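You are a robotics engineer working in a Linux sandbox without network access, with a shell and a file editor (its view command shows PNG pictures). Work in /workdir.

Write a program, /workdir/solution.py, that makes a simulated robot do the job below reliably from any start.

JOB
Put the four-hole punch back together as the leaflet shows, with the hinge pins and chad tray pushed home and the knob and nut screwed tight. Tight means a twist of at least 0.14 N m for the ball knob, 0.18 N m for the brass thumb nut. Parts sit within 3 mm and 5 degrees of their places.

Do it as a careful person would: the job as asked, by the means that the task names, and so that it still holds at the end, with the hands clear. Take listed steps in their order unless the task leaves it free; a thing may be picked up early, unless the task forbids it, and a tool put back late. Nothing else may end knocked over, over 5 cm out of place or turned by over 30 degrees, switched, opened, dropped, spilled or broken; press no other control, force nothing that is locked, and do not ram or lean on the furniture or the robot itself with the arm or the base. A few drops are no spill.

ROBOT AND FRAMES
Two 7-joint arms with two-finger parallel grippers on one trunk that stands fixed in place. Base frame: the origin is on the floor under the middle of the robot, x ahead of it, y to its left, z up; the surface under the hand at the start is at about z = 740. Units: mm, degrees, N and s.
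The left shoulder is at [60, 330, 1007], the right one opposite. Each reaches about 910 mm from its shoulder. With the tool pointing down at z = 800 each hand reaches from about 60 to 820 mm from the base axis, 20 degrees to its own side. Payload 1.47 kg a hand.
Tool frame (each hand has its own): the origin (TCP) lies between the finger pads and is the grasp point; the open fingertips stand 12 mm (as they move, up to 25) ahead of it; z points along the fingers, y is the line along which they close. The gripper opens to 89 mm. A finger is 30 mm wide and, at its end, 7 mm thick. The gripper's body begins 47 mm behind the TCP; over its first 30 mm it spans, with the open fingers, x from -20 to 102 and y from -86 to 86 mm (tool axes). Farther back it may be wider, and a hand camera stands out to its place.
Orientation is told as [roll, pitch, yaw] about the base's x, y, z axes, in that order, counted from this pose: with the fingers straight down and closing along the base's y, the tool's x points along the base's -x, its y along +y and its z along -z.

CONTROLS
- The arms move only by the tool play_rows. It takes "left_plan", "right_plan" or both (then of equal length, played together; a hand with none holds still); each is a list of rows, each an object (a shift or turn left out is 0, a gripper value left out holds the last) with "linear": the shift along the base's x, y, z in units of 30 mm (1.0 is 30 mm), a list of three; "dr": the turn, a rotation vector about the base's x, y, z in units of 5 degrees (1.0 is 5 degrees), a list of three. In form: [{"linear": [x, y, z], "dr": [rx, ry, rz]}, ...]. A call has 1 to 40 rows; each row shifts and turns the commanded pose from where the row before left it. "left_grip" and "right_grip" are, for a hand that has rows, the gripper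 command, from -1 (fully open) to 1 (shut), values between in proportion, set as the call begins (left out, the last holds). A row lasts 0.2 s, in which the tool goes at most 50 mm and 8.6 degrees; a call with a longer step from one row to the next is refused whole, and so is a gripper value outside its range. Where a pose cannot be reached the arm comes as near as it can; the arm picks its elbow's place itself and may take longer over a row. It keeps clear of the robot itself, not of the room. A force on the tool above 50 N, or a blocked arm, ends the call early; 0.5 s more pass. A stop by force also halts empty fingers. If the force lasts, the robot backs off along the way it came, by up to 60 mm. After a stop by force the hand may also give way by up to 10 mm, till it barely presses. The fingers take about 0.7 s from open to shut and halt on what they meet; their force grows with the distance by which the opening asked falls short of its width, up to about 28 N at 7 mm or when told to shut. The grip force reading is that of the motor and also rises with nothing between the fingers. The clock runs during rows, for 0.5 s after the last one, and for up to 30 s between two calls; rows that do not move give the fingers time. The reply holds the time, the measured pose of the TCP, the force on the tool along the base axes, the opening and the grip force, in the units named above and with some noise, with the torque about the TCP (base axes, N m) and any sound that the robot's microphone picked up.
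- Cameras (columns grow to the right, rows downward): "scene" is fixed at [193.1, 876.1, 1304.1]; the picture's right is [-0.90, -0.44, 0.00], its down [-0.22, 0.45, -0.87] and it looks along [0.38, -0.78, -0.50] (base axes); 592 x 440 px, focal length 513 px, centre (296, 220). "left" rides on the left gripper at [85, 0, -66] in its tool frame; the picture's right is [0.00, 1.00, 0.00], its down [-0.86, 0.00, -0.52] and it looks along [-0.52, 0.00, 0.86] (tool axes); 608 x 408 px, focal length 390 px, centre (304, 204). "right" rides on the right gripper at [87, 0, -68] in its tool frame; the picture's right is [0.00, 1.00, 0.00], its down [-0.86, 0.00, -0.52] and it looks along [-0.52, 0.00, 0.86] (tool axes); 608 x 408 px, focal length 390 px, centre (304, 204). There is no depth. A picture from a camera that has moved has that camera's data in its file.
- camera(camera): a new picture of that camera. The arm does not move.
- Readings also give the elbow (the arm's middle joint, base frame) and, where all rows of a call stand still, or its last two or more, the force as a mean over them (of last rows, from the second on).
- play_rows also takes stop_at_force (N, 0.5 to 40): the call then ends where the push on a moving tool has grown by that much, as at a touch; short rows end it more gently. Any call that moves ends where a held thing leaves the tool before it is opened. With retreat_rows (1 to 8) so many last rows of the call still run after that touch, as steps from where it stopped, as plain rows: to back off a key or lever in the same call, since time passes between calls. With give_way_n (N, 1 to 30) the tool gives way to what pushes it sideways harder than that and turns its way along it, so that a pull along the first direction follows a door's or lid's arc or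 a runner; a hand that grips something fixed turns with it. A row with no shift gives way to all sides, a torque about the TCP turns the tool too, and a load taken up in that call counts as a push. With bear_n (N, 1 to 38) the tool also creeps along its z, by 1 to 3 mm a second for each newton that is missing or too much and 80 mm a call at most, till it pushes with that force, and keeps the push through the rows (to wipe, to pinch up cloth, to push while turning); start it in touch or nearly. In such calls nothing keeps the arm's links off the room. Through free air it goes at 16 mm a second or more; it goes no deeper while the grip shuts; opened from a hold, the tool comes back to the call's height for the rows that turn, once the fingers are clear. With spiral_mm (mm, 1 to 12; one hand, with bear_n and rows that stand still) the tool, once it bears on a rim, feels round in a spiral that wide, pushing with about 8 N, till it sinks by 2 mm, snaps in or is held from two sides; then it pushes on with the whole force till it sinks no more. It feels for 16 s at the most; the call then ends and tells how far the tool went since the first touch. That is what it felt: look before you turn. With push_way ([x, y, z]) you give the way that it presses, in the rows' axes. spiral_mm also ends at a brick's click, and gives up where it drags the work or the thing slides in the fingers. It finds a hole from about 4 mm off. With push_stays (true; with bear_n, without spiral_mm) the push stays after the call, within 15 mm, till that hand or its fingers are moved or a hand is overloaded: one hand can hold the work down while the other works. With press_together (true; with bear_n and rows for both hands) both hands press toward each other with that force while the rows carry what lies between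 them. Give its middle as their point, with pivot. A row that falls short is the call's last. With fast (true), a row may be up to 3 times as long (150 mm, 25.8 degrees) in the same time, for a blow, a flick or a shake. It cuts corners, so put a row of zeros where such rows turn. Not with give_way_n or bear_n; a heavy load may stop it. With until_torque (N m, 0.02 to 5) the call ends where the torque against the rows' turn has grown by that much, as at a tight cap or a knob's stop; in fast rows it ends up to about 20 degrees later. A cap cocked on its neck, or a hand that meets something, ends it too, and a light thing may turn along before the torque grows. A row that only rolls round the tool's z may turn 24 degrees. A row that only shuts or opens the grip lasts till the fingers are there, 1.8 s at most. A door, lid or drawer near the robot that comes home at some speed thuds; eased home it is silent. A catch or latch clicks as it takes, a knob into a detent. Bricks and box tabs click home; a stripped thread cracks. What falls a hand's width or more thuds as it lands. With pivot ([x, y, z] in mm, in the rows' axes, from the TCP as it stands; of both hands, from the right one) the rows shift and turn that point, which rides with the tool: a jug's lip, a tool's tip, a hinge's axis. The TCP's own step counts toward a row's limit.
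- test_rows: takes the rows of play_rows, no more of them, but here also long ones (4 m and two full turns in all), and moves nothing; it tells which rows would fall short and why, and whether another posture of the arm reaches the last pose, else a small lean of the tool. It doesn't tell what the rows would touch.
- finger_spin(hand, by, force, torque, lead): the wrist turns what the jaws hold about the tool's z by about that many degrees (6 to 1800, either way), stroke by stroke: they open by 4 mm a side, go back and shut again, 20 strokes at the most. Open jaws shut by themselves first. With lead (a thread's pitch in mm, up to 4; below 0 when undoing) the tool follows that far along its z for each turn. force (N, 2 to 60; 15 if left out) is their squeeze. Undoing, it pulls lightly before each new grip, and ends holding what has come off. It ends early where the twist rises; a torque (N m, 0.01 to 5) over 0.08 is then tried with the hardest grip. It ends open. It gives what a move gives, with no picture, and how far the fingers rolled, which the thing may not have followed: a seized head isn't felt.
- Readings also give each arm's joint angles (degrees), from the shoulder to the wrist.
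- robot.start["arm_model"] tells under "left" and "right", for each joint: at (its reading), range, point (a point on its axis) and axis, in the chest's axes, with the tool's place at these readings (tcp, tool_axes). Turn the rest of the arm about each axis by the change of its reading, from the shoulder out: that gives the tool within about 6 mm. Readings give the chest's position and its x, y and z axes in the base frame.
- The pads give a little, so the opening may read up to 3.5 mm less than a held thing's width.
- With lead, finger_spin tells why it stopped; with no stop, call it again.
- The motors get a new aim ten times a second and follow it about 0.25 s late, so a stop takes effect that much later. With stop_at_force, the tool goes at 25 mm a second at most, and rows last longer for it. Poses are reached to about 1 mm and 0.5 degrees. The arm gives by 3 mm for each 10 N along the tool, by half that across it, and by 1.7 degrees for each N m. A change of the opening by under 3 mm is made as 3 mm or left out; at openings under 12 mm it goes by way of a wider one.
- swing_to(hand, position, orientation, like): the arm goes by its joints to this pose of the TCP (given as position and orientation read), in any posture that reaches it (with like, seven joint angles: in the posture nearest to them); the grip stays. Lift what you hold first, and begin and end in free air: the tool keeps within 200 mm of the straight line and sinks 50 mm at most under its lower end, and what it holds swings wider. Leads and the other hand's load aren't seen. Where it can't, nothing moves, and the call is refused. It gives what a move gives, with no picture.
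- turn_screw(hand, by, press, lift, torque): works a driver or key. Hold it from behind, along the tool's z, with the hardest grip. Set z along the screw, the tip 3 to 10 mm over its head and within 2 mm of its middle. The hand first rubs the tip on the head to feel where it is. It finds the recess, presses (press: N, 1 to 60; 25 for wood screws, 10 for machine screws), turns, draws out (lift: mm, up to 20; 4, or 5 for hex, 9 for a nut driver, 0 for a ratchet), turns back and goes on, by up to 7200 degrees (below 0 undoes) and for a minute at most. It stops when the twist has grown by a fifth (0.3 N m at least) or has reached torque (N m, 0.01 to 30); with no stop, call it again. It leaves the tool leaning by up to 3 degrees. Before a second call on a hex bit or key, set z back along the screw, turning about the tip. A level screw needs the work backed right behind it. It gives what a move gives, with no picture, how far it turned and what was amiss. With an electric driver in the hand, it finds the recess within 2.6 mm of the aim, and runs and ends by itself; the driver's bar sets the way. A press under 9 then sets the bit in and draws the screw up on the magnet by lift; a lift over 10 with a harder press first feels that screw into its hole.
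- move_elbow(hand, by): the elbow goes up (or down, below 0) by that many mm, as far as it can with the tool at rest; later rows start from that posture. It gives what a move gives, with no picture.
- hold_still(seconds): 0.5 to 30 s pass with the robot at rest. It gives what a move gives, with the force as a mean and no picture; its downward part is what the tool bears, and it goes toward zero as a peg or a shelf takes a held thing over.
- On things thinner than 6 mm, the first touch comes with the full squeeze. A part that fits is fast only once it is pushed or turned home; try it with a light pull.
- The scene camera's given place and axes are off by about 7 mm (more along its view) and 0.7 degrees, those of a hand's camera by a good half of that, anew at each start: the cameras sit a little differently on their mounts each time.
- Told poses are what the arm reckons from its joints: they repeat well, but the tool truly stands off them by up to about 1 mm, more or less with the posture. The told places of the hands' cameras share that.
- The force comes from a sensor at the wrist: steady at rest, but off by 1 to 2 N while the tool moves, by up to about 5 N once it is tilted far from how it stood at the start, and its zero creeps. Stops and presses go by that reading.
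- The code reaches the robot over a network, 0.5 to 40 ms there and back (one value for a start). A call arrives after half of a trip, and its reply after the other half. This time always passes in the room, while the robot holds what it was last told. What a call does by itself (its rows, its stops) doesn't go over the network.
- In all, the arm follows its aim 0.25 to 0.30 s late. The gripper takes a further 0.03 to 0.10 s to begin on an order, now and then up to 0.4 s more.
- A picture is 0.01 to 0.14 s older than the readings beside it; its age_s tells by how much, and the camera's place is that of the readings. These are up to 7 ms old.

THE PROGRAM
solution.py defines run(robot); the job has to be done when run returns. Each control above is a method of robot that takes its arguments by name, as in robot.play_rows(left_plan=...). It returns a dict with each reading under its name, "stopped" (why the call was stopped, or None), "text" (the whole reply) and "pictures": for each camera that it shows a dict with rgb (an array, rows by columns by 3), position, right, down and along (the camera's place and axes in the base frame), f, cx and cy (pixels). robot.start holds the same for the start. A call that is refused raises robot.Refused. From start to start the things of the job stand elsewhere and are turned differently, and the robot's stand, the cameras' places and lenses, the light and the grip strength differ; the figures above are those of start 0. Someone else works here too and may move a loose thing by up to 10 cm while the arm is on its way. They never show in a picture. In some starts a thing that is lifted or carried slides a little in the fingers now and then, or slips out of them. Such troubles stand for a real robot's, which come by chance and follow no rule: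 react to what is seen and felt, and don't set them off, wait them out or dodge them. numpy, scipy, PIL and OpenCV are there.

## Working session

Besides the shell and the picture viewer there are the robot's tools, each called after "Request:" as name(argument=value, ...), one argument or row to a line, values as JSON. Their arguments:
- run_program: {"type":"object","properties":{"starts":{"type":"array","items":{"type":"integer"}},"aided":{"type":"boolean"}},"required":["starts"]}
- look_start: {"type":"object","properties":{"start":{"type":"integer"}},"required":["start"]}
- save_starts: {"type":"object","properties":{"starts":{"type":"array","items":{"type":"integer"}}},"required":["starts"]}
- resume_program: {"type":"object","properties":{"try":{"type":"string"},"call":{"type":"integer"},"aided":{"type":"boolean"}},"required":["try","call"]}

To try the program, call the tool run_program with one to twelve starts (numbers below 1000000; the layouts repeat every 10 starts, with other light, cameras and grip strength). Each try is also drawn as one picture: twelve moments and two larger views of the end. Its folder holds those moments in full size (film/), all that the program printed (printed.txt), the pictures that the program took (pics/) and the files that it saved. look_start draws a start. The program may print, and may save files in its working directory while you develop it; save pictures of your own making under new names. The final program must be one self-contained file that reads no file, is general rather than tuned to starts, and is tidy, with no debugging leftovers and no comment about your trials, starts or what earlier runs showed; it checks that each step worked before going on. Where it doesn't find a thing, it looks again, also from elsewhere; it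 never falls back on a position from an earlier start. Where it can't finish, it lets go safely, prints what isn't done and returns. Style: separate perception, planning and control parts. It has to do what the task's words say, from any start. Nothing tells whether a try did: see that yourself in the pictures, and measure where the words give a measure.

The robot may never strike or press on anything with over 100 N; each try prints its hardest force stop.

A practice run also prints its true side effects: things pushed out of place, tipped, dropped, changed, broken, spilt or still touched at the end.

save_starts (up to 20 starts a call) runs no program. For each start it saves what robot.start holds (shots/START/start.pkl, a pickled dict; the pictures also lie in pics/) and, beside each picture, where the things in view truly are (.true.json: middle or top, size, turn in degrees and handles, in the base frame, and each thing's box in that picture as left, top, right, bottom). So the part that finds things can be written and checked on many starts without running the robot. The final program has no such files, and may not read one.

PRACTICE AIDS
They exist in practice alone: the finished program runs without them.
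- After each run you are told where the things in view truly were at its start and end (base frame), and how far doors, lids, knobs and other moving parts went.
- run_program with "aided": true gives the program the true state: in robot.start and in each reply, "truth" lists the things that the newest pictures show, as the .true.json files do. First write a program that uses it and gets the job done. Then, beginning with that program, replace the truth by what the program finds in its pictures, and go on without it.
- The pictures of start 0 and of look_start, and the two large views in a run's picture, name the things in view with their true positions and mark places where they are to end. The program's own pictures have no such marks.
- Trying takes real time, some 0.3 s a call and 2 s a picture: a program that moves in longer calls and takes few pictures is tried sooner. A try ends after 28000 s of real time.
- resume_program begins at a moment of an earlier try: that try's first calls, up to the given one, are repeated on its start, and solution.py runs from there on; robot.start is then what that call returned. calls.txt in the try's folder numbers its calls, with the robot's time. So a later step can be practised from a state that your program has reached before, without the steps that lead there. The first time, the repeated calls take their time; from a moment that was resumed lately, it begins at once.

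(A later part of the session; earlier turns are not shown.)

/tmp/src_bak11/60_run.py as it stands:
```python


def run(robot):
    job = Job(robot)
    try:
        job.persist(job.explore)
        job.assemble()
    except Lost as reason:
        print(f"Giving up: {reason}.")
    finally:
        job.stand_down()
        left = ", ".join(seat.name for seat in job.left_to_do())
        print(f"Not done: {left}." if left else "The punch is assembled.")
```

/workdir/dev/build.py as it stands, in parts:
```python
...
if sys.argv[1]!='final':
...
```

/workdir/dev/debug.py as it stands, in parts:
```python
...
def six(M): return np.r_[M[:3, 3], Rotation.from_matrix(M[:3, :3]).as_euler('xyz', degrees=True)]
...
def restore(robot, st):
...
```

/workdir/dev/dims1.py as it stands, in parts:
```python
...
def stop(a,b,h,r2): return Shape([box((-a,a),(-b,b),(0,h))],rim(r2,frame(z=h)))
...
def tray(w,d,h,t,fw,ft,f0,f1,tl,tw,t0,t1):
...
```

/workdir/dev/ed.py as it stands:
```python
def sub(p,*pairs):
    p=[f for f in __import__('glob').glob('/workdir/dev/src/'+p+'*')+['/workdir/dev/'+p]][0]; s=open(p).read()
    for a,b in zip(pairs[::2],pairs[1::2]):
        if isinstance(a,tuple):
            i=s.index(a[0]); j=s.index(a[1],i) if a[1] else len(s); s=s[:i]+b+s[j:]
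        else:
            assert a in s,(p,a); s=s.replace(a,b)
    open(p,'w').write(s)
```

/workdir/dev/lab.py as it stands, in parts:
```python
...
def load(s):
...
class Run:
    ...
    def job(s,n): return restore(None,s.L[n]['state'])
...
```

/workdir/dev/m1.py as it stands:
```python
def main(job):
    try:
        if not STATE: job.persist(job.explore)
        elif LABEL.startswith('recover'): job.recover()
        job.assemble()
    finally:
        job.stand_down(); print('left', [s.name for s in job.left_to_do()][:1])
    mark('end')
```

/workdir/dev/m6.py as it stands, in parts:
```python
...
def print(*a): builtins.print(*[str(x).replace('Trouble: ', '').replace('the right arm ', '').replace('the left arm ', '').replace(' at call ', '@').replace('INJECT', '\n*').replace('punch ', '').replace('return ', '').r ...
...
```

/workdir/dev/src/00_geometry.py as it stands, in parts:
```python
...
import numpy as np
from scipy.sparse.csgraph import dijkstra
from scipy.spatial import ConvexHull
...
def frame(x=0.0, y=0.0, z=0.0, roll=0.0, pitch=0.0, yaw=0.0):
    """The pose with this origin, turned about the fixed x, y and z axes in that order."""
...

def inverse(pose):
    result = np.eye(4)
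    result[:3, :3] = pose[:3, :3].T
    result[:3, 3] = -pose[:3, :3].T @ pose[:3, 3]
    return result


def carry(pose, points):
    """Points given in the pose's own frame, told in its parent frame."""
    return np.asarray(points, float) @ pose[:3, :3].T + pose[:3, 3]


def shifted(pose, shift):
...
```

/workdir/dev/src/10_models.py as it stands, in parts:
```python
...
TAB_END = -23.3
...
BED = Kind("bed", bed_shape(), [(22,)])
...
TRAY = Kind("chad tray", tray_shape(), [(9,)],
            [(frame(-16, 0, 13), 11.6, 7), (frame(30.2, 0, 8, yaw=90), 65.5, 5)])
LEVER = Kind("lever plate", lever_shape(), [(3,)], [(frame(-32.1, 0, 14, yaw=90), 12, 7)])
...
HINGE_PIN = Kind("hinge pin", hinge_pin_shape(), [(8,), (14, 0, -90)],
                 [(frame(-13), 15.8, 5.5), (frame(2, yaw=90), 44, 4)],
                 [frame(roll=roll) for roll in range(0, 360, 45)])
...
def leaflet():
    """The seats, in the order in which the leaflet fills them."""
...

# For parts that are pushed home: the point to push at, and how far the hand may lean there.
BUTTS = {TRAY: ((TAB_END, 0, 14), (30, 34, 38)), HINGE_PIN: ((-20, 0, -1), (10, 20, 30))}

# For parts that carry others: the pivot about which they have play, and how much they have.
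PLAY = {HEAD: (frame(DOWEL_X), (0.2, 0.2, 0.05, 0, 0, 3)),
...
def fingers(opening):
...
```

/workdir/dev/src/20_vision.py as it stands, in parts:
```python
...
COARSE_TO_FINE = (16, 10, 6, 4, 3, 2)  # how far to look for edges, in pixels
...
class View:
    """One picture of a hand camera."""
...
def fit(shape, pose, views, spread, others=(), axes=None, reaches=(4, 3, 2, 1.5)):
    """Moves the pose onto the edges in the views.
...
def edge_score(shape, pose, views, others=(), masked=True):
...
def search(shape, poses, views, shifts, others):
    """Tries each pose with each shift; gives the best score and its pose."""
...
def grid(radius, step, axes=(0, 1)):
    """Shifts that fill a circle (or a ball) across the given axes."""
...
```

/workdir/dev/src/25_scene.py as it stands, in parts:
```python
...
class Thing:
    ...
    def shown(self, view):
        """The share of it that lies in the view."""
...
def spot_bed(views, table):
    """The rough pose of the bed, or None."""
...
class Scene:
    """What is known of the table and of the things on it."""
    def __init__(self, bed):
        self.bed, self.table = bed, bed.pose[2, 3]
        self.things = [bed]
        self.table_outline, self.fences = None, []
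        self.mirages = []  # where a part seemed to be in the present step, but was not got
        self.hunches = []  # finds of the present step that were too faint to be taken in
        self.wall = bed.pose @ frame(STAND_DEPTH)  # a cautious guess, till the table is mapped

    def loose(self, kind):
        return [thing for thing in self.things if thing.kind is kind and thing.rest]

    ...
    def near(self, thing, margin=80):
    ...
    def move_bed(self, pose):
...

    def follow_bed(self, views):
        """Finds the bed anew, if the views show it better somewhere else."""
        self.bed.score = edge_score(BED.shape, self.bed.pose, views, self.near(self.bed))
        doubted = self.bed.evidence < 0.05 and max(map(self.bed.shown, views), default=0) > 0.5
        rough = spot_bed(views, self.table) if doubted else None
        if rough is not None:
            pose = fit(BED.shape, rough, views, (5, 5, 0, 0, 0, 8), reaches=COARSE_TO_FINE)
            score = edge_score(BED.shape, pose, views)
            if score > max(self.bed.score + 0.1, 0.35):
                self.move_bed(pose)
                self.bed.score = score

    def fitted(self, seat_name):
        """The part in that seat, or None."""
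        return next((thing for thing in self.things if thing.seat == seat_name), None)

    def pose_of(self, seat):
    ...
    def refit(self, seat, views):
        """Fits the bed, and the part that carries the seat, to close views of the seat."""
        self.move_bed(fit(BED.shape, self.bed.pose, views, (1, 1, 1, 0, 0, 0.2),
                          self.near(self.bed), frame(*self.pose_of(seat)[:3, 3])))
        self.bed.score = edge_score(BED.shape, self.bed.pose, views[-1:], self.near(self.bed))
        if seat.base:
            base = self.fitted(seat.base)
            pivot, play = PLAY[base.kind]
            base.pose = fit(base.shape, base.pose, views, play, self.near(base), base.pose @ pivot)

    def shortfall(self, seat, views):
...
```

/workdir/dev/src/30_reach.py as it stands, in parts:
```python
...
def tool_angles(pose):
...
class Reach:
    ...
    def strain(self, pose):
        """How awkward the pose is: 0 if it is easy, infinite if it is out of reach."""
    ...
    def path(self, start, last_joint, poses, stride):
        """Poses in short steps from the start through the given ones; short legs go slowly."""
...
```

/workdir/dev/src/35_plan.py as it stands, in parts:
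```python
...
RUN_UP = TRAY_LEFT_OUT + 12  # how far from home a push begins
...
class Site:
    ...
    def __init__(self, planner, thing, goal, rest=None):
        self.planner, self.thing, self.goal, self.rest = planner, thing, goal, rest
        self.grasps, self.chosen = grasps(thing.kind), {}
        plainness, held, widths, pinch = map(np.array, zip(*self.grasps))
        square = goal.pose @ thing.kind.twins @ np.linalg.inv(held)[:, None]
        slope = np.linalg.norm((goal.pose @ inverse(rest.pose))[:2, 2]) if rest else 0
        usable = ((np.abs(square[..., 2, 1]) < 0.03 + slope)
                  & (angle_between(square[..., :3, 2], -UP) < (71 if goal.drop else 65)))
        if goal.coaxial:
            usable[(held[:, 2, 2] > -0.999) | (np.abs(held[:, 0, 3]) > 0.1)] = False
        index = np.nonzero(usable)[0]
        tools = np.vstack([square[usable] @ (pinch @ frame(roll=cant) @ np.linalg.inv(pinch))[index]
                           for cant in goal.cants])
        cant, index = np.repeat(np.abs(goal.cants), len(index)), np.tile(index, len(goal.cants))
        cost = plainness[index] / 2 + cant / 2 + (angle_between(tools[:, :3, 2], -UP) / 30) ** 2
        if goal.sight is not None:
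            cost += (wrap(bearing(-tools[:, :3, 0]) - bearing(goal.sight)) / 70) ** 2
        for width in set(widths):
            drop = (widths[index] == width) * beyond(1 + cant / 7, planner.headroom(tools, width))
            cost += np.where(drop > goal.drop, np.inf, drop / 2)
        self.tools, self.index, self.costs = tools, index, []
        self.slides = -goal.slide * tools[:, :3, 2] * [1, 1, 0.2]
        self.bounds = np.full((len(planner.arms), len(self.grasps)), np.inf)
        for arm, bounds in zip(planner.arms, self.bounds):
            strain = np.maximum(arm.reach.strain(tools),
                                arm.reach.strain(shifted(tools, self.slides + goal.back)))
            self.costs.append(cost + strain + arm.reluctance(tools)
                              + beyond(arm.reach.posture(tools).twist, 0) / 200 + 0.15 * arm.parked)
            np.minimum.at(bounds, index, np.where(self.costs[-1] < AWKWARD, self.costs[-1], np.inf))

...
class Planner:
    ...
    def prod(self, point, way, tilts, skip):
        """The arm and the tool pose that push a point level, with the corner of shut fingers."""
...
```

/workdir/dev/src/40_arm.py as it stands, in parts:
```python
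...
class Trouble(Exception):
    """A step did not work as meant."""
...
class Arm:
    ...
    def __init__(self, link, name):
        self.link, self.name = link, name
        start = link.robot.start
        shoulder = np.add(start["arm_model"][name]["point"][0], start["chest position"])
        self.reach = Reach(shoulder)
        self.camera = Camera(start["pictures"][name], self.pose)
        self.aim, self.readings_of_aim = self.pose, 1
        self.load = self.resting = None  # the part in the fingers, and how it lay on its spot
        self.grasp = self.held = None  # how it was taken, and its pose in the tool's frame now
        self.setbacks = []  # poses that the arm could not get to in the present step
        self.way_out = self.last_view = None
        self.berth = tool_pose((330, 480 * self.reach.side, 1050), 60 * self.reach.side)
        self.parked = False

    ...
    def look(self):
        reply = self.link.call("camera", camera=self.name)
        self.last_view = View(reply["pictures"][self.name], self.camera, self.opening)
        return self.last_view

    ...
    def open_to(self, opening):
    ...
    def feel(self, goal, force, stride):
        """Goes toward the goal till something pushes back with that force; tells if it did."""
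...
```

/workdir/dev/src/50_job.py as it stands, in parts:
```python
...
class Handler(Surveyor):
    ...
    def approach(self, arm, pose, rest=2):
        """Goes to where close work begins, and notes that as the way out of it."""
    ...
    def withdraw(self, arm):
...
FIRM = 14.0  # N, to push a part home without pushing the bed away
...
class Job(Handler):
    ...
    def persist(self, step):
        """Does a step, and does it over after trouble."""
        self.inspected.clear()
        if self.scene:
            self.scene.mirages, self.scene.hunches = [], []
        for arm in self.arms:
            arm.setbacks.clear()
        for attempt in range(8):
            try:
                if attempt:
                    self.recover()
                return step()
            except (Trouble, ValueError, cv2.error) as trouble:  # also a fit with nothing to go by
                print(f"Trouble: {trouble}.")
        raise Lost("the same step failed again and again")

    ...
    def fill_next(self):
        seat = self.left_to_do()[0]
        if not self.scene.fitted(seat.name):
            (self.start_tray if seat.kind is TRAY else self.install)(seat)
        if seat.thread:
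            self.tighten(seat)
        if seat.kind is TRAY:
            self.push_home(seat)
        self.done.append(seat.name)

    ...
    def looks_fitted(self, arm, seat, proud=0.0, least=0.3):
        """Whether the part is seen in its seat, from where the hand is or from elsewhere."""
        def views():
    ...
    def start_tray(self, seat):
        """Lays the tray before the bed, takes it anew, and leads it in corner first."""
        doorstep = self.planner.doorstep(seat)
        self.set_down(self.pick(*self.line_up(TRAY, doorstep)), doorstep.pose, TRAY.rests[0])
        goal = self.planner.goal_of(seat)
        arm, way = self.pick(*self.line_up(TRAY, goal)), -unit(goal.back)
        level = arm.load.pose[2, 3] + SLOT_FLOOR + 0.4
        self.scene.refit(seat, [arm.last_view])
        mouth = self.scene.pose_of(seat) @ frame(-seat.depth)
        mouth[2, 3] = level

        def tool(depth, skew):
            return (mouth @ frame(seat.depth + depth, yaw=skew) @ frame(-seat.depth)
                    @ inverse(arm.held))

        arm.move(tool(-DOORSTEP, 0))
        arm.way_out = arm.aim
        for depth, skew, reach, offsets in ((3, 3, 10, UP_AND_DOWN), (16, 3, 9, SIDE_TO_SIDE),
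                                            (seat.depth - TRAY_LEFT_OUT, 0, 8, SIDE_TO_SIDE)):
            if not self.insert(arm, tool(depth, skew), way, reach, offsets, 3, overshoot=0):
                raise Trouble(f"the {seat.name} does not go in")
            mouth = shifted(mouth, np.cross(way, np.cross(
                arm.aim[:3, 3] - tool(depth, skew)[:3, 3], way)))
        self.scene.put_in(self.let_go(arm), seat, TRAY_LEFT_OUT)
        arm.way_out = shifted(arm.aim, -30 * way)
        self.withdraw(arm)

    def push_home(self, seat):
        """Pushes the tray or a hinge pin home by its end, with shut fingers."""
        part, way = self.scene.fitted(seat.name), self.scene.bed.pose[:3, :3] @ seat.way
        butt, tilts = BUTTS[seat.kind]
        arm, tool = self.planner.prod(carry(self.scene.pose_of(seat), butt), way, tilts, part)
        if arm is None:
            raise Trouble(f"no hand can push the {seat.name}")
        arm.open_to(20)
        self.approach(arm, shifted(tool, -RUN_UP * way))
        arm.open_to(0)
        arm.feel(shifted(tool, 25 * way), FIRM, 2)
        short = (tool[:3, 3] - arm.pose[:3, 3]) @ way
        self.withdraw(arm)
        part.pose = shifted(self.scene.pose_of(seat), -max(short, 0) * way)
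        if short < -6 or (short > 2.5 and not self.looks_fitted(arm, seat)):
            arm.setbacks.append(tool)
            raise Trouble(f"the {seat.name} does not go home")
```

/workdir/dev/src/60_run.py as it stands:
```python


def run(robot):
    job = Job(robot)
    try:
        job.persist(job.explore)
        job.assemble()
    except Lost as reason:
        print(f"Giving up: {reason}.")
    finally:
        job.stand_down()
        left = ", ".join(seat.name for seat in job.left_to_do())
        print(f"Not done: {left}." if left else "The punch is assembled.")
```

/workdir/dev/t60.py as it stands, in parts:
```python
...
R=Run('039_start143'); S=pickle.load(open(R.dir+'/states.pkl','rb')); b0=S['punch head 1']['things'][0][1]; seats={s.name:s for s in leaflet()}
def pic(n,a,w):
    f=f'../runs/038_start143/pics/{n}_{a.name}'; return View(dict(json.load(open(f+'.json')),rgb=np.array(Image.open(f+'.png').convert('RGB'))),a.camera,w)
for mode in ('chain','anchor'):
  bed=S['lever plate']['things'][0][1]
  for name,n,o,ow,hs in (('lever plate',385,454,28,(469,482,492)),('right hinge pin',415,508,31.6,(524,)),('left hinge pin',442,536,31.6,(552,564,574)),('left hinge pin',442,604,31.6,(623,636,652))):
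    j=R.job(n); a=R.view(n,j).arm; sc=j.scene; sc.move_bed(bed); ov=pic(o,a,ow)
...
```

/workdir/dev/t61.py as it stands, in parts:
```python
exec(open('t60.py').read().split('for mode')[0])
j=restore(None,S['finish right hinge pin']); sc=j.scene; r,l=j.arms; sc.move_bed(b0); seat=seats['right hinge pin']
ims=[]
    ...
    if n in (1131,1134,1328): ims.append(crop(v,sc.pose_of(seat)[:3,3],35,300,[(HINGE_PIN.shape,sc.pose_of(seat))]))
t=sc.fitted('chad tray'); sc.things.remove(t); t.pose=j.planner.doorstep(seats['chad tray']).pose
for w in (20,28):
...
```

```bash
cd /workdir/runs/038_start143; python - <<'E'
import glob,os
p=sorted(int(os.path.basename(f).split('_')[0]) for f in glob.glob('pics/*.png'))[3:]
L=[l.split() for l in open('calls.txt')]; c=[int(l[0]) for l in L if l[-1]=='camera']; m=dict(zip(p,c)); print(len(p),len(c))
a,b=m[1059],m[1127]
for l,k in zip(L[a-1:b],L[a-2:b]): print(l[0]+':'+l[3][0],round(float(l[1])-float(k[1]),1),end='; ')
E
```

```text
210 210
998:c 0.1; 999:p 1.0; 1000:t 0.8; 1001:p 6.2; 1002:c 0.0; 1003:t 0.3; 1004:p 2.5; 1005:p 1.8; 1006:p 1.0; 1007:p 1.4; 1008:t 0.2; 1009:p 5.6; 1010:t 0.0; 1011:p 2.6; 1012:c 0.0; 1013:t 0.2; 1014:p 2.0; 1015:c 0.0; 1016:t 0.3; 1017:p 2.9; 1018:c 0.1; 1019:p 4.5; 1020:t 0.0; 1021:p 3.2; 1022:c 0.0; 1023:t 0.2; 1024:p 2.6; 1025:p 1.8; 1026:p 0.9; 1027:p 1.2; 1028:t 0.7; 1029:p 8.4; 1030:c 0.1; 1031:p 1.8; 1032:p 2.8; 1033:p 1.0; 1034:p 1.8; 1035:p 3.2; 1036:t 0.1; 1037:p 2.2; 1038:c 0.0; 1039:t 0.3; 1040:p 2.4; 1041:p 1.8; 1042:p 1.1; 1043:p 1.1; 1044:p 1.4; 1045:p 2.5; 1046:p 1.0; 1047:p 2.4; 1048:p 1.0; 1049:p 2.1; 1050:p 1.0; 1051:p 1.4; 1052:p 0.9; 1053:t 0.1; 1054:p 3.1; 1055:p 1.0; 1056:p 6.3; 1057:p 1.8; 1058:p 1.0; 1059:t 1.2; 1060:p 8.6; 1061:p 2.1; 1062:p 1.0; 1063:p 6.0; 1064:p 1.6; 1065:c 0.0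; 
```

```bash
cd /workdir/dev; cat > t62.py <<'E'
exec(open('t60.py').read().split('for mode')[0])
for lab,h,ns in (('left hinge pin',1,(593,596,599)),('left hinge pin',0,(788,792,795)),('chad tray',0,(1073,1076,1079)),('finish right hinge pin',1,(1141,1144,1147))):
    j=restore(None,S[lab]); sc=j.scene; V=[pic(n,j.arms[h],89) for n in ns]; o=[]
    for off in ((-.14,.62,.5),(1,1,-1),(-4,6,0)): sc.move_bed(b0@frame(*off)); o.append(round(edge_score(BED.shape,sc.bed.pose,V,sc.near(sc.bed)),2))
    rough=spot_bed(V,sc.table); print(ns,o,[round(float(sc.bed.shown(v)),2) for v in V])
    if rough is not None:
        p=fit(BED.shape,rough,V,(5,5,0,0,0,8),reaches=COARSE_TO_FINE); print('   ',six(inverse(b0)@rough),six(inverse(b0)@p),round(edge_score(BED.shape,p,V),2))
j=restore(None,S['finish right hinge pin']); r=j.arms[0]
for n in (1131,1134,1328,1331):
    v=pic(n,r,89); print(n,carry(inverse(b0)@v.told,(0,0,220)))
print(carry(seats['right hinge pin'].place,HINGE_PIN.shape.centre))
E
python t62.py
```

```text
(593, 596, 599) [0.65, 0.66, 0.31] [0.35, 0.67, 0.45]
    [-6.61 -0.08 -3.7   0.    0.    1.01] [ 2.39  1.07 -3.7   0.    0.   -0.03] 0.37
(788, 792, 795) [0.63, 0.62, 0.37] [0.09, 0.21, 0.26]
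    [-26.51  -4.92  -3.7    0.     0.     6.01] [ 3.2  -2.47 -3.7   0.    0.    0.15] 0.53
(1073, 1076, 1079) [0.55, 0.56, 0.24] [0.02, 0.11, 0.03]
(1141, 1144, 1147) [0.57, 0.56, 0.21] [0.56, 0.69, 0.65]
    [-2.61 -0.01 -3.7   0.    0.    1.01] [11.1  -0.95 -3.7   0.    0.    0.23] 0.13
1131 [  38.32 -148.37   96.34]
1134 [  39.04 -148.1    95.99]
1328 [  40.57 -147.58   95.38]
1331 [  40.37 -147.79   95.54]
[  42.  -148.8   94.4]
```

```bash
cd /workdir/dev; cat > t62.py <<'E'
exec(open('t60.py').read().split('for mode')[0])
j=R.job(684); sc=j.scene; sc.things.remove(sc.loose(TRAY)[0]); rng=np.random.default_rng(1)
for n in (1100,1092,1083):
  v=pic(n,j.arms[0],28); o=[]
  for k in range(60):
    sc.move_bed(b0@frame(*np.array([-.14,.62,.5])+rng.normal(0,.8,3),yaw=rng.normal(0,.3))); sc.refit(seats['chad tray'],[v]); o.append(carry(inverse(b0)@sc.bed.pose,(42,-170,94))-(42,-170,94))
  o=np.array(o); print(n,(np.linalg.norm(o,axis=1)>2).sum(),o[np.argsort(-abs(o[:,1]))[:4]].round(1).tolist())
E
python t62.py
```

```text
1100 6 [[-4.8216485761953e+109, -6.878008990490696e+110, 0.8], [-1.437239648291643e+19, -2.108996443541976e+20, 0.5], [5059.2, -174208.3, 0.4], [67.7, -368.6, 0.1]]
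1092 0 [[nan, nan, nan], [nan, nan, nan], [nan, nan, nan], [nan, nan, nan]]
1083 0 [[nan, nan, nan], [nan, nan, nan], [nan, nan, nan], [nan, nan, nan]]/workdir/dev/src/20_vision.py:29: RuntimeWarning: overflow encountered in cast
  grid = np.ascontiguousarray(pixels, np.float32).reshape(len(pixels), -1, 2)
numpy/linalg/_linalg.py:2792: RuntimeWarning: overflow encountered in dot
  sqnorm = x.dot(x)
/workdir/dev/src/25_scene.py:218: RuntimeWarning: overflow encountered in matmul
  change = pose @ inverse(self.bed.pose)
/workdir/dev/src/25_scene.py:221: RuntimeWarning: invalid value encountered in matmul
  thing.pose = change @ thing.pose
```

```bash
cd /workdir/dev; cat > /tmp/e.py <<'E'
from ed import sub
sub('00', ("def inverse(pose):","def carry("), "",
"from scipy.sparse.csgraph","from numpy.linalg import inv as inverse\nfrom scipy.sparse.csgraph")
sub('35', "np.linalg.inv(held)","inverse(held)","np.linalg.inv(pinch)","inverse(pinch)")
sub('10', ("# For parts that are pushed home","# For parts that carry"),
'''# For parts that are pushed: the point to push at, and how far the hand may lean there.
BUTTS = {TRAY: ((TAB_END, 0, 14), (30, 34, 38)), HINGE_PIN: ((-20, 0, -1), (10, 20, 30)),
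         LEVER: ((-37.4, 0, 14), (10, 20))}

''')
sub('25',
'''        self.things = [bed]
''','''        self.anchor = bed.pose  # the bed's pose as seen from all round; close fits start there
        self.things = [bed]
''',
'''    def loose(self, kind):''','''    def begin_step(self):
        self.mirages, self.hunches = [], []
        self.move_bed(self.anchor)

    def loose(self, kind):''',
'''            pose = fit(BED.shape, rough, views, (5, 5, 0, 0, 0, 8), reaches=COARSE_TO_FINE)
''','''            rough[2, 3] = self.table
            poses = [rough @ frame(yaw=yaw) for yaw in np.arange(-7, 7.1, 0.5)]
            pose = search(BED.shape, poses, views, grid(32, 1.5), ())[1]
            pose = fit(BED.shape, pose, views, (5, 5, 0, 0, 0, 8))
''',
'''                self.bed.score = score
''','''                self.anchor, self.bed.score = pose, score
''',
'''        """Fits the bed, and the part that carries the seat, to close views of the seat."""
        self.move_bed(fit(BED.shape, self.bed.pose, views, (1, 1, 1, 0, 0, 0.2),
                          self.near(self.bed), frame(*self.pose_of(seat)[:3, 3])))
''','''        """Fits the bed, and the part that carries the seat, to close views of the seat.

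        A large load hides too much of the bed for that.
        """
        self.move_bed(self.anchor)
        if not seat.kind.large:
            self.move_bed(fit(BED.shape, self.bed.pose, views, (1, 1, 1, 0, 0, 0.2),
                              self.near(self.bed), frame(*self.pose_of(seat)[:3, 3])))
''')
sub('50',"            self.scene.mirages, self.scene.hunches = [], []\n","            self.scene.begin_step()\n",
"        self.scene.refit(seat, [arm.last_view])\n","",
'''        if not self.scene.fitted(seat.name):
            (self''','''        if not self.scene.fitted(seat.name):
            if seat.kind is HINGE_PIN:
                self.square_lever(np.sign(seat.place[1, 3]))
            (self''',
("    def push_home(self, seat):",None),'''    def push(self, seat, way, force, aside=0):
        """Pushes a fitted part with shut fingers; gives the arm, and how far short they stop."""
        way, (butt, tilts) = self.scene.bed.pose[:3, :3] @ way, BUTTS[seat.kind]
        point = carry(self.scene.pose_of(seat) @ frame(y=aside), butt)
        arm, tool = self.planner.prod(point, way, tilts, self.scene.fitted(seat.name))
        if arm is None:
            raise Trouble(f"no hand can push the {seat.name}")
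        self.focus = point
        arm.open_to(20)
        self.approach(arm, shifted(tool, -RUN_UP * way))
        arm.open_to(0)
        arm.feel(shifted(tool, 25 * way), force, 2)
        short = (tool[:3, 3] - arm.pose[:3, 3]) @ way
        self.withdraw(arm)
        if abs(short) > 2.5:
            arm.setbacks.append(tool)
        return arm, short

    def square_lever(self, side):
        """Sets that end of the lever back against its stop, where its bore meets the post's."""
        seat = next(seat for seat in leaflet() if seat.kind is LEVER)
        self.push(seat, (1, 0, 0), 6, 85 * side)

    def push_home(self, seat):
        """Pushes the tray or a hinge pin home by its end."""
        arm, short = self.push(seat, seat.way, FIRM)
        way = self.scene.bed.pose[:3, :3] @ seat.way
        self.scene.fitted(seat.name).pose = shifted(self.scene.pose_of(seat), -max(short, 0) * way)
        if short < -6 or (short > 2.5 and not self.looks_fitted(arm, seat)):
            raise Trouble(f"the {seat.name} does not go home")
''')
sub('40',"self.way_out = self.last_view = None","self.way_out = None  # where to back off to from close work",
'''        self.last_view = View(reply["pictures"][self.name], self.camera, self.opening)
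        return self.last_view''','''        return View(reply["pictures"][self.name], self.camera, self.opening)''')
E
PYTHONPATH=. python /tmp/e.py; grep -n "last_view\|linalg.inv" src/*; head -3 src/60_run.py | cat -A | cut -c1-30; tail -4 src/40_arm.py | cat -A | cut -c1-40
cat > t62.py <<'E'
exec(open('t60.py').read().split('for mode')[0])
for lab,h,ns in (('left hinge pin',1,(593,596,599)),('finish right hinge pin',1,(1141,1144,1147)),('return spring 1',1,(189,192,195))):
    j=restore(None,S[lab]); sc=j.scene; V=[pic(n,j.arms[h],89) for n in ns]; o=[]
    for off in ((0,3,0),(2,0,0),(-4,6,0),(-60,50,0)): sc.move_bed(b0@frame(*off)); t=time.time(); sc.follow_bed(V); print(ns,six(inverse(b0)@sc.bed.pose)[[0,1,2,5]],round(sc.bed.score,2),round(time.time()-t,1))
for d in sorted(glob.glob('../runs/03[1-59]*')):
    S=pickle.load(open(d+'/states.pkl','rb')); o=[]
    for name,side in (('right hinge pin',-1),('left hinge pin',1)):
        if name in S:
            j=restore(None,S[name]); sc=j.scene; a,t=j.planner.prod(carry(sc.pose_of(seats['lever plate'])@frame(y=85*side),BUTTS[LEVER][0]),sc.bed.pose[:3,0],BUTTS[LEVER][1],sc.fitted('lever plate'))
            o.append(a and '%s %d %d %.1f'%(a.name[0],*tool_angles(t)[1:],a.reach.strain(t)))
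    print(d[-1],*o,end=' | ')
E
python t62.py
```

```text
$
$
def run(robot):$
        self.aim = self.aim @ frame(yaw=
        return angle, bool(stopped)$
$
$
(593, 596, 599) [0. 3. 0. 0.] 0.62 0.1
(593, 596, 599) [2. 0. 0. 0.] 0.39 1.7
(593, 596, 599) [ 0.01 -0.47  0.    0.02] 0.43 1.6
(593, 596, 599) [ 0.01 -0.47  0.    0.02] 0.43 1.5
(1141, 1144, 1147) [-0.  3.  0. -0.] 0.52 0.1
(1141, 1144, 1147) [2. 0. 0. 0.] 0.3 1.6
(1141, 1144, 1147) [-4.  6.  0.  0.] 0.21 1.6
(1141, 1144, 1147) [-60.  50.   0.  -0.] -0.03 1.6
(189, 192, 195) [ 0.  3.  0. -0.] 0.63 0.1
(189, 192, 195) [-0.05 -0.45  0.   -0.01] 0.55 1.6
(189, 192, 195) [-0.05 -0.45  0.   -0.01] 0.55 1.6
(189, 192, 195) [-0.05 -0.45  0.   -0.01] 0.55 1.6
0 r -10 0 0.0 l -9 -1 0.0 | 1 l -10 -1 0.0 l -9 -1 0.0 | 2 | 3 r -9 0 0.0 l -9 0 0.0 | 4 r -9 0 0.0 l -10 0 0.0 | 2 l -10 6 0.0 r -20 6 0.0 | 5 r -10 0 0.0 r -10 0 0.0 | 8 l -9 2 0.0 r -10 2 0.0 | 9 l -20 -4 0.0 l -9 -5 0.0 | 0 r -9 0 0.0 l -9 0 0.0 | 2 | 4 r -10 0 0.0 l -10 0 0.0 | 5 r -9 0 0.0 l -9 0 0.0 | 6 r -9 4 0.0 l 10 -175 0.0 | 7 | 8 l -10 2 0.0 l -10 2 0.0 | 9 l -20 -5 0.0 l -10 -5 0.0 | 2 r -9 6 0.0 r -19 6 0.0 | 4 r -10 0 0.0 l -9 0 0.0 | 7 r -10 -1 0.0 l -9 -1 0.0 | 1 l -9 -1 0.0 l -10 -1 0.0 | 2 r -9 6 0.0 r -20 6 0.0 | 3 r -10 0 0.0 l -9 0 0.0 | 0 | 5 r -9 0 0.0 l -9 0 0.0 | 6 r -10 4 0.0 l -10 4 0.1 | 7 l -20 -1 0.4 l -10 -1 0.0 | 8 r -9 2 0.0 l -9 2 0.0 | 9 | 1 l -9 -1 0.0 l -9 -1 0.0 | 3 r -10 0 0.0 l -10 -1 0.0 | 7 r -9 -1 0.0 l -9 -1 0.0 | 
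```

```bash
cd /workdir/dev; cat > /tmp/e.py <<'E'
from ed import sub
sub('25',("    def follow_bed(self, views):","    def fitted("),'''    def score_bed(self, views):
        self.bed.score = edge_score(BED.shape, self.bed.pose, views, self.near(self.bed))
        return self.bed.score

    def follow_bed(self, views):
        """Finds the bed anew, if the views show it better somewhere else."""
        self.move_bed(self.anchor)
        before = self.score_bed(views)
        doubted = before < 0.45 and max(map(self.bed.shown, views)) > 0.5
        rough = spot_bed(views, self.table) if doubted else None
        if rough is not None:
            rough[2, 3] = self.table
            poses = [rough @ frame(yaw=yaw) for yaw in np.arange(-7, 7.1, 0.5)]
            pose = search(BED.shape, poses, views, grid(32, 1.5), ())[1]
            self.move_bed(fit(BED.shape, pose, views, (5, 5, 0, 0, 0, 8)))
            if self.score_bed(views) > max(before + 0.15, 0.45):
                self.anchor = self.bed.pose
            self.move_bed(self.anchor)

''',"        self.bed.score = edge_score(BED.shape, self.bed.pose, views[-1:], self.near(self.bed))\n","        self.score_bed(views[-1:])\n")
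sub('50','''        """Pushes a fitted part with shut fingers; gives the arm, and how far short they stop."""
''','''        """Pushes a fitted part with shut fingers.

        Gives the arm, or None if neither can get there, and how far from home the part stopped.
        """
''','''            raise Trouble(f"no hand can push the {seat.name}")
''','''            return None, 0.0
''','''        arm, short = self.push(seat, seat.way, FIRM)
''','''        arm, short = self.push(seat, seat.way, FIRM)
        if arm is None:
            raise Trouble(f"no hand can push the {seat.name}")
''')
E
PYTHONPATH=. python /tmp/e.py; python t62.py | head -12; sed -i "s/^for _m in ('install', 'start_tray').*/&\nwrap_method(Job, 'push', None, lambda s, x, r, t, seat, *a: T('short', seat.name, round(r[1], 1)))/" debug.py; python build.py m1.py
```

```text
(593, 596, 599) [-0.22 -0.24 -1.1  -0.05] 0.63 0.1
(593, 596, 599) [-0.22 -0.24 -1.1  -0.05] 0.63 0.0
(593, 596, 599) [-0.22 -0.24 -1.1  -0.05] 0.63 0.0
(593, 596, 599) [-0.22 -0.24 -1.1  -0.05] 0.63 0.0
(1141, 1144, 1147) [ 0.37  0.05 -0.62  0.04] 0.65 0.1
(1141, 1144, 1147) [ 0.37  0.05 -0.62  0.04] 0.65 0.0
(1141, 1144, 1147) [ 0.37  0.05 -0.62  0.04] 0.65 0.0
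(1141, 1144, 1147) [ 0.37  0.05 -0.62  0.04] 0.65 0.0
(189, 192, 195) [ 0.13 -0.11 -0.02  0.07] 0.72 0.1
(189, 192, 195) [ 0.13 -0.11 -0.02  0.07] 0.72 0.0
(189, 192, 195) [ 0.13 -0.11 -0.02  0.07] 0.72 0.0
(189, 192, 195) [ 0.13 -0.11 -0.02  0.07] 0.72 0.0
```

Request:
run_program(
  starts=[150,152,154,156,158,159],
)

```text
start 150: the program ran to its end; ended at 1234 s after 699 calls; force stops 0; side effects: none; picture: runs/040_start150/film.png
truly, at the start (base frame, mm): punch bed middle [619.0, 12.0, 794.0], turned -91.0 degrees; punch head middle [495.0, -112.0, 754.0], turned -136.0 degrees; return spring middle [655.0, 514.0, 752.0], turned 33.0 degrees; punch pin middle [853.0, 255.0, 765.0], turned -107.0 degrees; punch head middle [538.0, -408.0, 754.0], turned 96.0 degrees; return spring middle [612.0, 383.0, 752.0], turned 24.0 degrees; punch pin middle [760.0, 410.0, 765.0], turned 25.0 degrees; punch head middle [572.0, -241.0, 754.0], turned -97.0 degrees; return spring middle [427.0, 99.0, 752.0], turned -95.0 degrees; punch pin middle [611.0, 327.0, 765.0], turned 36.0 degrees; punch head middle [684.0, -309.0, 754.0], turned 123.0 degrees; return spring middle [714.0, 364.0, 752.0], turned 38.0 degrees; punch pin middle [705.0, 485.0, 765.0], turned 6.0 degrees; punch lever plate middle [456.0, 292.0, 753.0], turned -91.0 degrees; hinge pin middle [419.0, 51.0, 749.0], turned -37.0 degrees; hinge pin middle [359.0, -25.0, 749.0], turned -8.0 degrees
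truly, at the end (base frame, mm): punch bed middle [619.0, 12.0, 794.0], turned -91.0 degrees; punch head middle [632.0, 132.0, 781.0], turned -90.0 degrees; punch head middle [629.0, -28.0, 781.0], turned -90.0 degrees; punch head middle [630.0, 52.0, 781.0], turned -91.0 degrees; punch lever plate middle [597.0, 13.0, 831.0], turned -91.0 degrees; hinge pin middle [658.0, 161.0, 835.0], turned 9.0 degrees; paper stop middle [591.0, 173.0, 774.0], turned -91.0 degrees; chad tray middle [583.0, 14.0, 757.0], turned -91.0 degrees; ball knob middle [546.0, 14.0, 844.0], turned -128.0 degrees; brass thumb nut middle [591.0, 173.0, 789.0], turned -106.0 degrees; grey printer plug middle [566.0, 651.0, 747.0], turned 176.0 degrees
left []

start 152: the program ran to its end; ended at 1438 s after 782 calls; force stops 0; side effects: none; picture: runs/040_start152/film.png
truly, at the start (base frame, mm): punch bed middle [529.0, 160.0, 800.0], turned -83.0 degrees; punch head middle [586.0, -203.0, 760.0], turned 126.0 degrees; return spring middle [622.0, 671.0, 758.0], turned 100.0 degrees; punch pin middle [428.0, 573.0, 771.0], turned 115.0 degrees; punch head middle [654.0, -164.0, 760.0], turned -7.0 degrees; return spring middle [598.0, 624.0, 758.0], turned -116.0 degrees; punch pin middle [444.0, 659.0, 771.0], turned -29.0 degrees; punch head middle [575.0, -84.0, 760.0], turned -163.0 degrees; return spring middle [439.0, 536.0, 758.0], turned 177.0 degrees; punch pin middle [655.0, 426.0, 771.0], turned -9.0 degrees; punch head middle [512.0, -245.0, 760.0], turned 124.0 degrees; return spring middle [459.0, 479.0, 758.0], turned 64.0 degrees; punch pin middle [308.0, 624.0, 771.0], turned -174.0 degrees; punch lever plate middle [316.0, 404.0, 759.0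], turned -74.0 degrees; hinge pin middle [334.0, 130.0, 755.0], turned 8.0 degrees; hinge pin middle [426.0, 109.0, 755.0], turned -28.0 degrees
truly, at the end (base frame, mm): punch bed middle [529.0, 160.0, 800.0], turned -83.0 degrees; punch head middle [554.0, 42.0, 786.0], turned -82.0 degrees; punch pin middle [518.0, 198.0, 802.0], turned 77.0 degrees; punch head middle [525.0, 280.0, 786.0], turned -82.0 degrees; punch head middle [535.0, 200.0, 786.0], turned -82.0 degrees; return spring middle [518.0, 198.0, 805.0], turned 108.0 degrees; punch head middle [544.0, 121.0, 786.0], turned -82.0 degrees; return spring middle [509.0, 277.0, 805.0], turned 42.0 degrees; punch pin middle [509.0, 277.0, 802.0], turned 133.0 degrees; punch lever plate middle [506.0, 158.0, 837.0], turned -83.0 degrees; hinge pin middle [547.0, 312.0, 840.0], turned -165.0 degrees; paper stop middle [479.0, 315.0, 780.0], turned 97.0 degrees; chad tray middle [493.0, 156.0, 763.0], turned -83.0 degrees; ball knob middle [457.0, 152.0, 850.0], turned 64.0 degrees; brass thumb nut middle [479.0, 316.0, 795.0], turned -156.0 degrees; pin block middle [516.0, 483.0, 760.0], turned -84.0 degrees
Trouble: the right arm stopped in row 8 (right hand): the held thing left the tool; the commanded pose is now the measured one.
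 at call 80
left []

start 154: the program ran to its end; ended at 1239 s after 715 calls; force stops 0; side effects: none; picture: runs/040_start154/film.png
truly, at the start (base frame, mm): punch bed middle [615.0, 48.0, 783.0], turned -91.0 degrees; punch head middle [738.0, -260.0, 743.0], turned 42.0 degrees; return spring middle [686.0, 339.0, 741.0], turned -3.0 degrees; punch pin middle [723.0, 350.0, 754.0], turned 26.0 degrees; punch head middle [566.0, -358.0, 743.0], turned -127.0 degrees; return spring middle [645.0, 456.0, 741.0], turned -88.0 degrees; punch pin middle [818.0, 264.0, 754.0], turned 136.0 degrees; punch head middle [688.0, -342.0, 743.0], turned -152.0 degrees; return spring middle [528.0, 68.0, 741.0], turned -27.0 degrees; punch pin middle [615.0, 485.0, 754.0], turned -171.0 degrees; punch head middle [514.0, -142.0, 743.0], turned -31.0 degrees; return spring middle [694.0, 423.0, 741.0], turned 43.0 degrees; punch pin middle [532.0, -35.0, 754.0], turned 92.0 degrees; punch lever plate middle [440.0, 311.0, 742.0], turned -89.0 degrees; hinge pin middle [449.0, -23.0, 738.0], turned -22.0 degrees; hinge pin middle [386.0, 78.0, 738.0], turned -30.0 degrees
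truly, at the end (base frame, mm): punch bed middle [615.0, 48.0, 783.0], turned -91.0 degrees; punch head middle [625.0, 8.0, 770.0], turned -91.0 degrees; punch head middle [626.0, 88.0, 770.0], turned -91.0 degrees; return spring middle [610.0, 88.0, 788.0], turned -134.0 degrees; return spring middle [610.0, 168.0, 788.0], turned -12.0 degrees; punch pin middle [611.0, 168.0, 785.0], turned 158.0 degrees; punch head middle [627.0, 168.0, 770.0], turned -91.0 degrees; punch lever plate middle [593.0, 49.0, 820.0], turned -91.0 degrees; hinge pin middle [653.0, 197.0, 824.0], turned -173.0 degrees; paper stop middle [587.0, 209.0, 763.0], turned -91.0 degrees; chad tray middle [579.0, 48.0, 746.0], turned -91.0 degrees; ball knob middle [542.0, 50.0, 833.0], turned -169.0 degrees; brass thumb nut middle [587.0, 209.0, 778.0], turned 88.0 degrees; desk speaker middle [649.0, 640.0, 794.0], turned -90.0 degrees
left []

start 156: the program ran to its end; ended at 1334 s after 775 calls; force stops 0; side effects: none; picture: runs/040_start156/film.png
truly, at the start (base frame, mm): punch bed middle [549.0, 173.0, 794.0], turned -86.0 degrees; punch head middle [443.0, 56.0, 754.0], turned -109.0 degrees; return spring middle [524.0, 587.0, 752.0], turned -92.0 degrees; punch pin middle [440.0, 259.0, 765.0], turned 108.0 degrees; punch head middle [531.0, -136.0, 754.0], turned 109.0 degrees; return spring middle [637.0, 428.0, 752.0], turned 22.0 degrees; punch pin middle [485.0, 411.0, 765.0], turned 75.0 degrees; punch head middle [582.0, -205.0, 754.0], turned 91.0 degrees; return spring middle [469.0, 489.0, 752.0], turned 112.0 degrees; punch pin middle [562.0, 596.0, 765.0], turned -3.0 degrees; punch head middle [753.0, -115.0, 754.0], turned 19.0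 degrees; return spring middle [428.0, 118.0, 752.0], turned -160.0 degrees; punch pin middle [387.0, 144.0, 765.0], turned -63.0 degrees; punch lever plate middle [358.0, 422.0, 753.0], turned -85.0 degrees; hinge pin middle [324.0, 219.0, 749.0], turned -26.0 degrees; hinge pin middle [336.0, 94.0, 749.0], turned -3.0 degrees
truly, at the end (base frame, mm): punch bed middle [549.0, 173.0, 794.0], turned -86.0 degrees; punch head middle [550.0, 293.0, 780.0], turned -86.0 degrees; punch pin middle [539.0, 212.0, 796.0], turned 112.0 degrees; punch head middle [556.0, 214.0, 780.0], turned -86.0 degrees; punch head middle [562.0, 134.0, 780.0], turned -85.0 degrees; return spring middle [539.0, 212.0, 799.0], turned 73.0 degrees; punch head middle [568.0, 54.0, 780.0], turned -86.0 degrees; return spring middle [533.0, 292.0, 799.0], turned -126.0 degrees; punch pin middle [533.0, 292.0, 796.0], turned -30.0 degrees; punch lever plate middle [526.0, 171.0, 831.0], turned -86.0 degrees; hinge pin middle [573.0, 325.0, 834.0], turned 14.0 degrees; paper stop middle [506.0, 331.0, 774.0], turned -86.0 degrees; chad tray middle [513.0, 169.0, 757.0], turned -86.0 degrees; ball knob middle [476.0, 167.0, 843.0], turned -126.0 degrees; brass thumb nut middle [506.0, 330.0, 789.0], turned 103.0 degrees; pin block middle [567.0, 476.0, 754.0], turned -87.0 degrees
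Trouble: the left arm stopped in row 3 (left hand): the held thing left the tool; the commanded pose is now the measured one.
 at call 386
Trouble: the left arm stopped in row 15 (left hand): the held thing left the tool; the commanded pose is now the measured one.
 at call 576
left []

start 158: the program ran to its end; ended at 1385 s after 779 calls; force stops 0; side effects: none; picture: runs/040_start158/film.png
truly, at the start (base frame, mm): punch bed middle [603.0, 36.0, 783.0], turned -87.0 degrees; punch head middle [606.0, -294.0, 743.0], turned 57.0 degrees; return spring middle [382.0, 449.0, 741.0], turned -177.0 degrees; punch pin middle [608.0, 521.0, 754.0], turned -24.0 degrees; punch head middle [729.0, -274.0, 743.0], turned 116.0 degrees; return spring middle [563.0, 289.0, 741.0], turned 114.0 degrees; punch pin middle [685.0, 272.0, 735.0], turned -170.0 degrees; punch head middle [486.0, -261.0, 743.0], turned 63.0 degrees; return spring middle [693.0, 358.0, 741.0], turned 102.0 degrees; punch pin middle [609.0, 446.0, 754.0], turned -51.0 degrees; punch head middle [515.0, -373.0, 743.0], turned -71.0 degrees; return spring middle [548.0, 356.0, 741.0], turned -126.0 degrees; punch pin middle [535.0, 520.0, 754.0], turned -20.0 degrees; punch lever plate middle [397.0, 261.0, 742.0], turned -109.0 degrees; hinge pin middle [401.0, 23.0, 738.0], turned 32.0 degrees; hinge pin middle [469.0, -164.0, 738.0], turned 40.0 degrees
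truly, at the end (base frame, mm): punch bed middle [603.0, 36.0, 783.0], turned -87.0 degrees; punch head middle [611.0, 77.0, 769.0], turned -88.0 degrees; return spring middle [590.0, 156.0, 788.0], turned 164.0 degrees; punch head middle [619.0, -83.0, 769.0], turned -87.0 degrees; punch pin middle [591.0, 156.0, 784.0], turned 134.0 degrees; punch head middle [608.0, 157.0, 769.0], turned -87.0 degrees; punch head middle [615.0, -4.0, 769.0], turned -86.0 degrees; return spring middle [594.0, 76.0, 788.0], turned -154.0 degrees; punch pin middle [594.0, 76.0, 784.0], turned -77.0 degrees; punch lever plate middle [581.0, 36.0, 820.0], turned -87.0 degrees; hinge pin middle [632.0, 187.0, 823.0], turned 5.0 degrees; paper stop middle [565.0, 195.0, 763.0], turned -87.0 degrees; chad tray middle [566.0, 36.0, 746.0], turned -87.0 degrees; ball knob middle [530.0, 34.0, 832.0], turned 18.0 degrees; brass thumb nut middle [565.0, 195.0, 778.0], turned 45.0 degrees; desk speaker middle [617.0, 639.0, 794.0], turned -88.0 degrees
Trouble: the thumb nut does not lie as it did.
 at call 594
left []

start 159: the program ran to its end; ended at 1405 s after 812 calls; force stops 0; side effects: none; picture: runs/040_start159/film.png
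truly, at the start (base frame, mm): punch bed middle [590.0, -96.0, 785.0], turned -95.0 degrees; punch head middle [543.0, -326.0, 745.0], turned 4.0 degrees; return spring middle [493.0, 354.0, 743.0], turned -103.0 degrees; punch pin middle [722.0, 220.0, 756.0], turned -146.0 degrees; punch head middle [529.0, -440.0, 745.0], turned 130.0 degrees; return spring middle [515.0, -17.0, 743.0], turned -82.0 degrees; punch pin middle [794.0, 268.0, 756.0], turned -101.0 degrees; punch head middle [498.0, -516.0, 745.0], turned 31.0 degrees; return spring middle [717.0, 396.0, 743.0], turned -82.0 degrees; punch pin middle [714.0, 154.0, 756.0], turned -140.0 degrees; punch head middle [661.0, -438.0, 745.0], turned 162.0 degrees; return spring middle [534.0, 118.0, 743.0], turned 68.0 degrees; punch pin middle [725.0, 362.0, 756.0], turned -174.0 degrees; punch lever plate middle [440.0, 176.0, 744.0], turned -95.0 degrees; hinge pin middle [364.0, -1.0, 740.0], turned -34.0 degrees; hinge pin middle [469.0, -18.0, 740.0], turned 14.0 degrees
truly, at the end (base frame, mm): punch bed middle [590.0, -96.0, 785.0], turned -95.0 degrees; punch head middle [604.0, -57.0, 771.0], turned -94.0 degrees; return spring middle [595.0, 23.0, 790.0], turned -122.0 degrees; punch head middle [611.0, 22.0, 771.0], turned -94.0 degrees; punch pin middle [574.0, -215.0, 787.0], turned -135.0 degrees; punch head middle [597.0, -137.0, 771.0], turned -94.0 degrees; return spring middle [573.0, -216.0, 790.0], turned 169.0 degrees; punch head middle [590.0, -217.0, 771.0], turned -95.0 degrees; punch pin middle [595.0, 23.0, 787.0], turned 165.0 degrees; punch lever plate middle [568.0, -94.0, 822.0], turned -95.0 degrees; hinge pin middle [639.0, 50.0, 825.0], turned -3.0 degrees; hinge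 pin middle [613.0, -248.0, 825.0], turned 7.0 degrees; paper stop middle [574.0, 66.0, 765.0], turned 85.0 degrees; chad tray middle [554.0, -93.0, 748.0], turned -95.0 degrees; ball knob middle [518.0, -89.0, 834.0], turned 29.0 degrees; brass thumb nut middle [574.0, 67.0, 780.0], turned 159.0 degrees
Trouble: the fingers missed the punch head.
 at call 132
Trouble: the right arm stopped in row 12 (right hand): the held thing left the tool; the commanded pose is now the measured one.
 at call 158
left []
```

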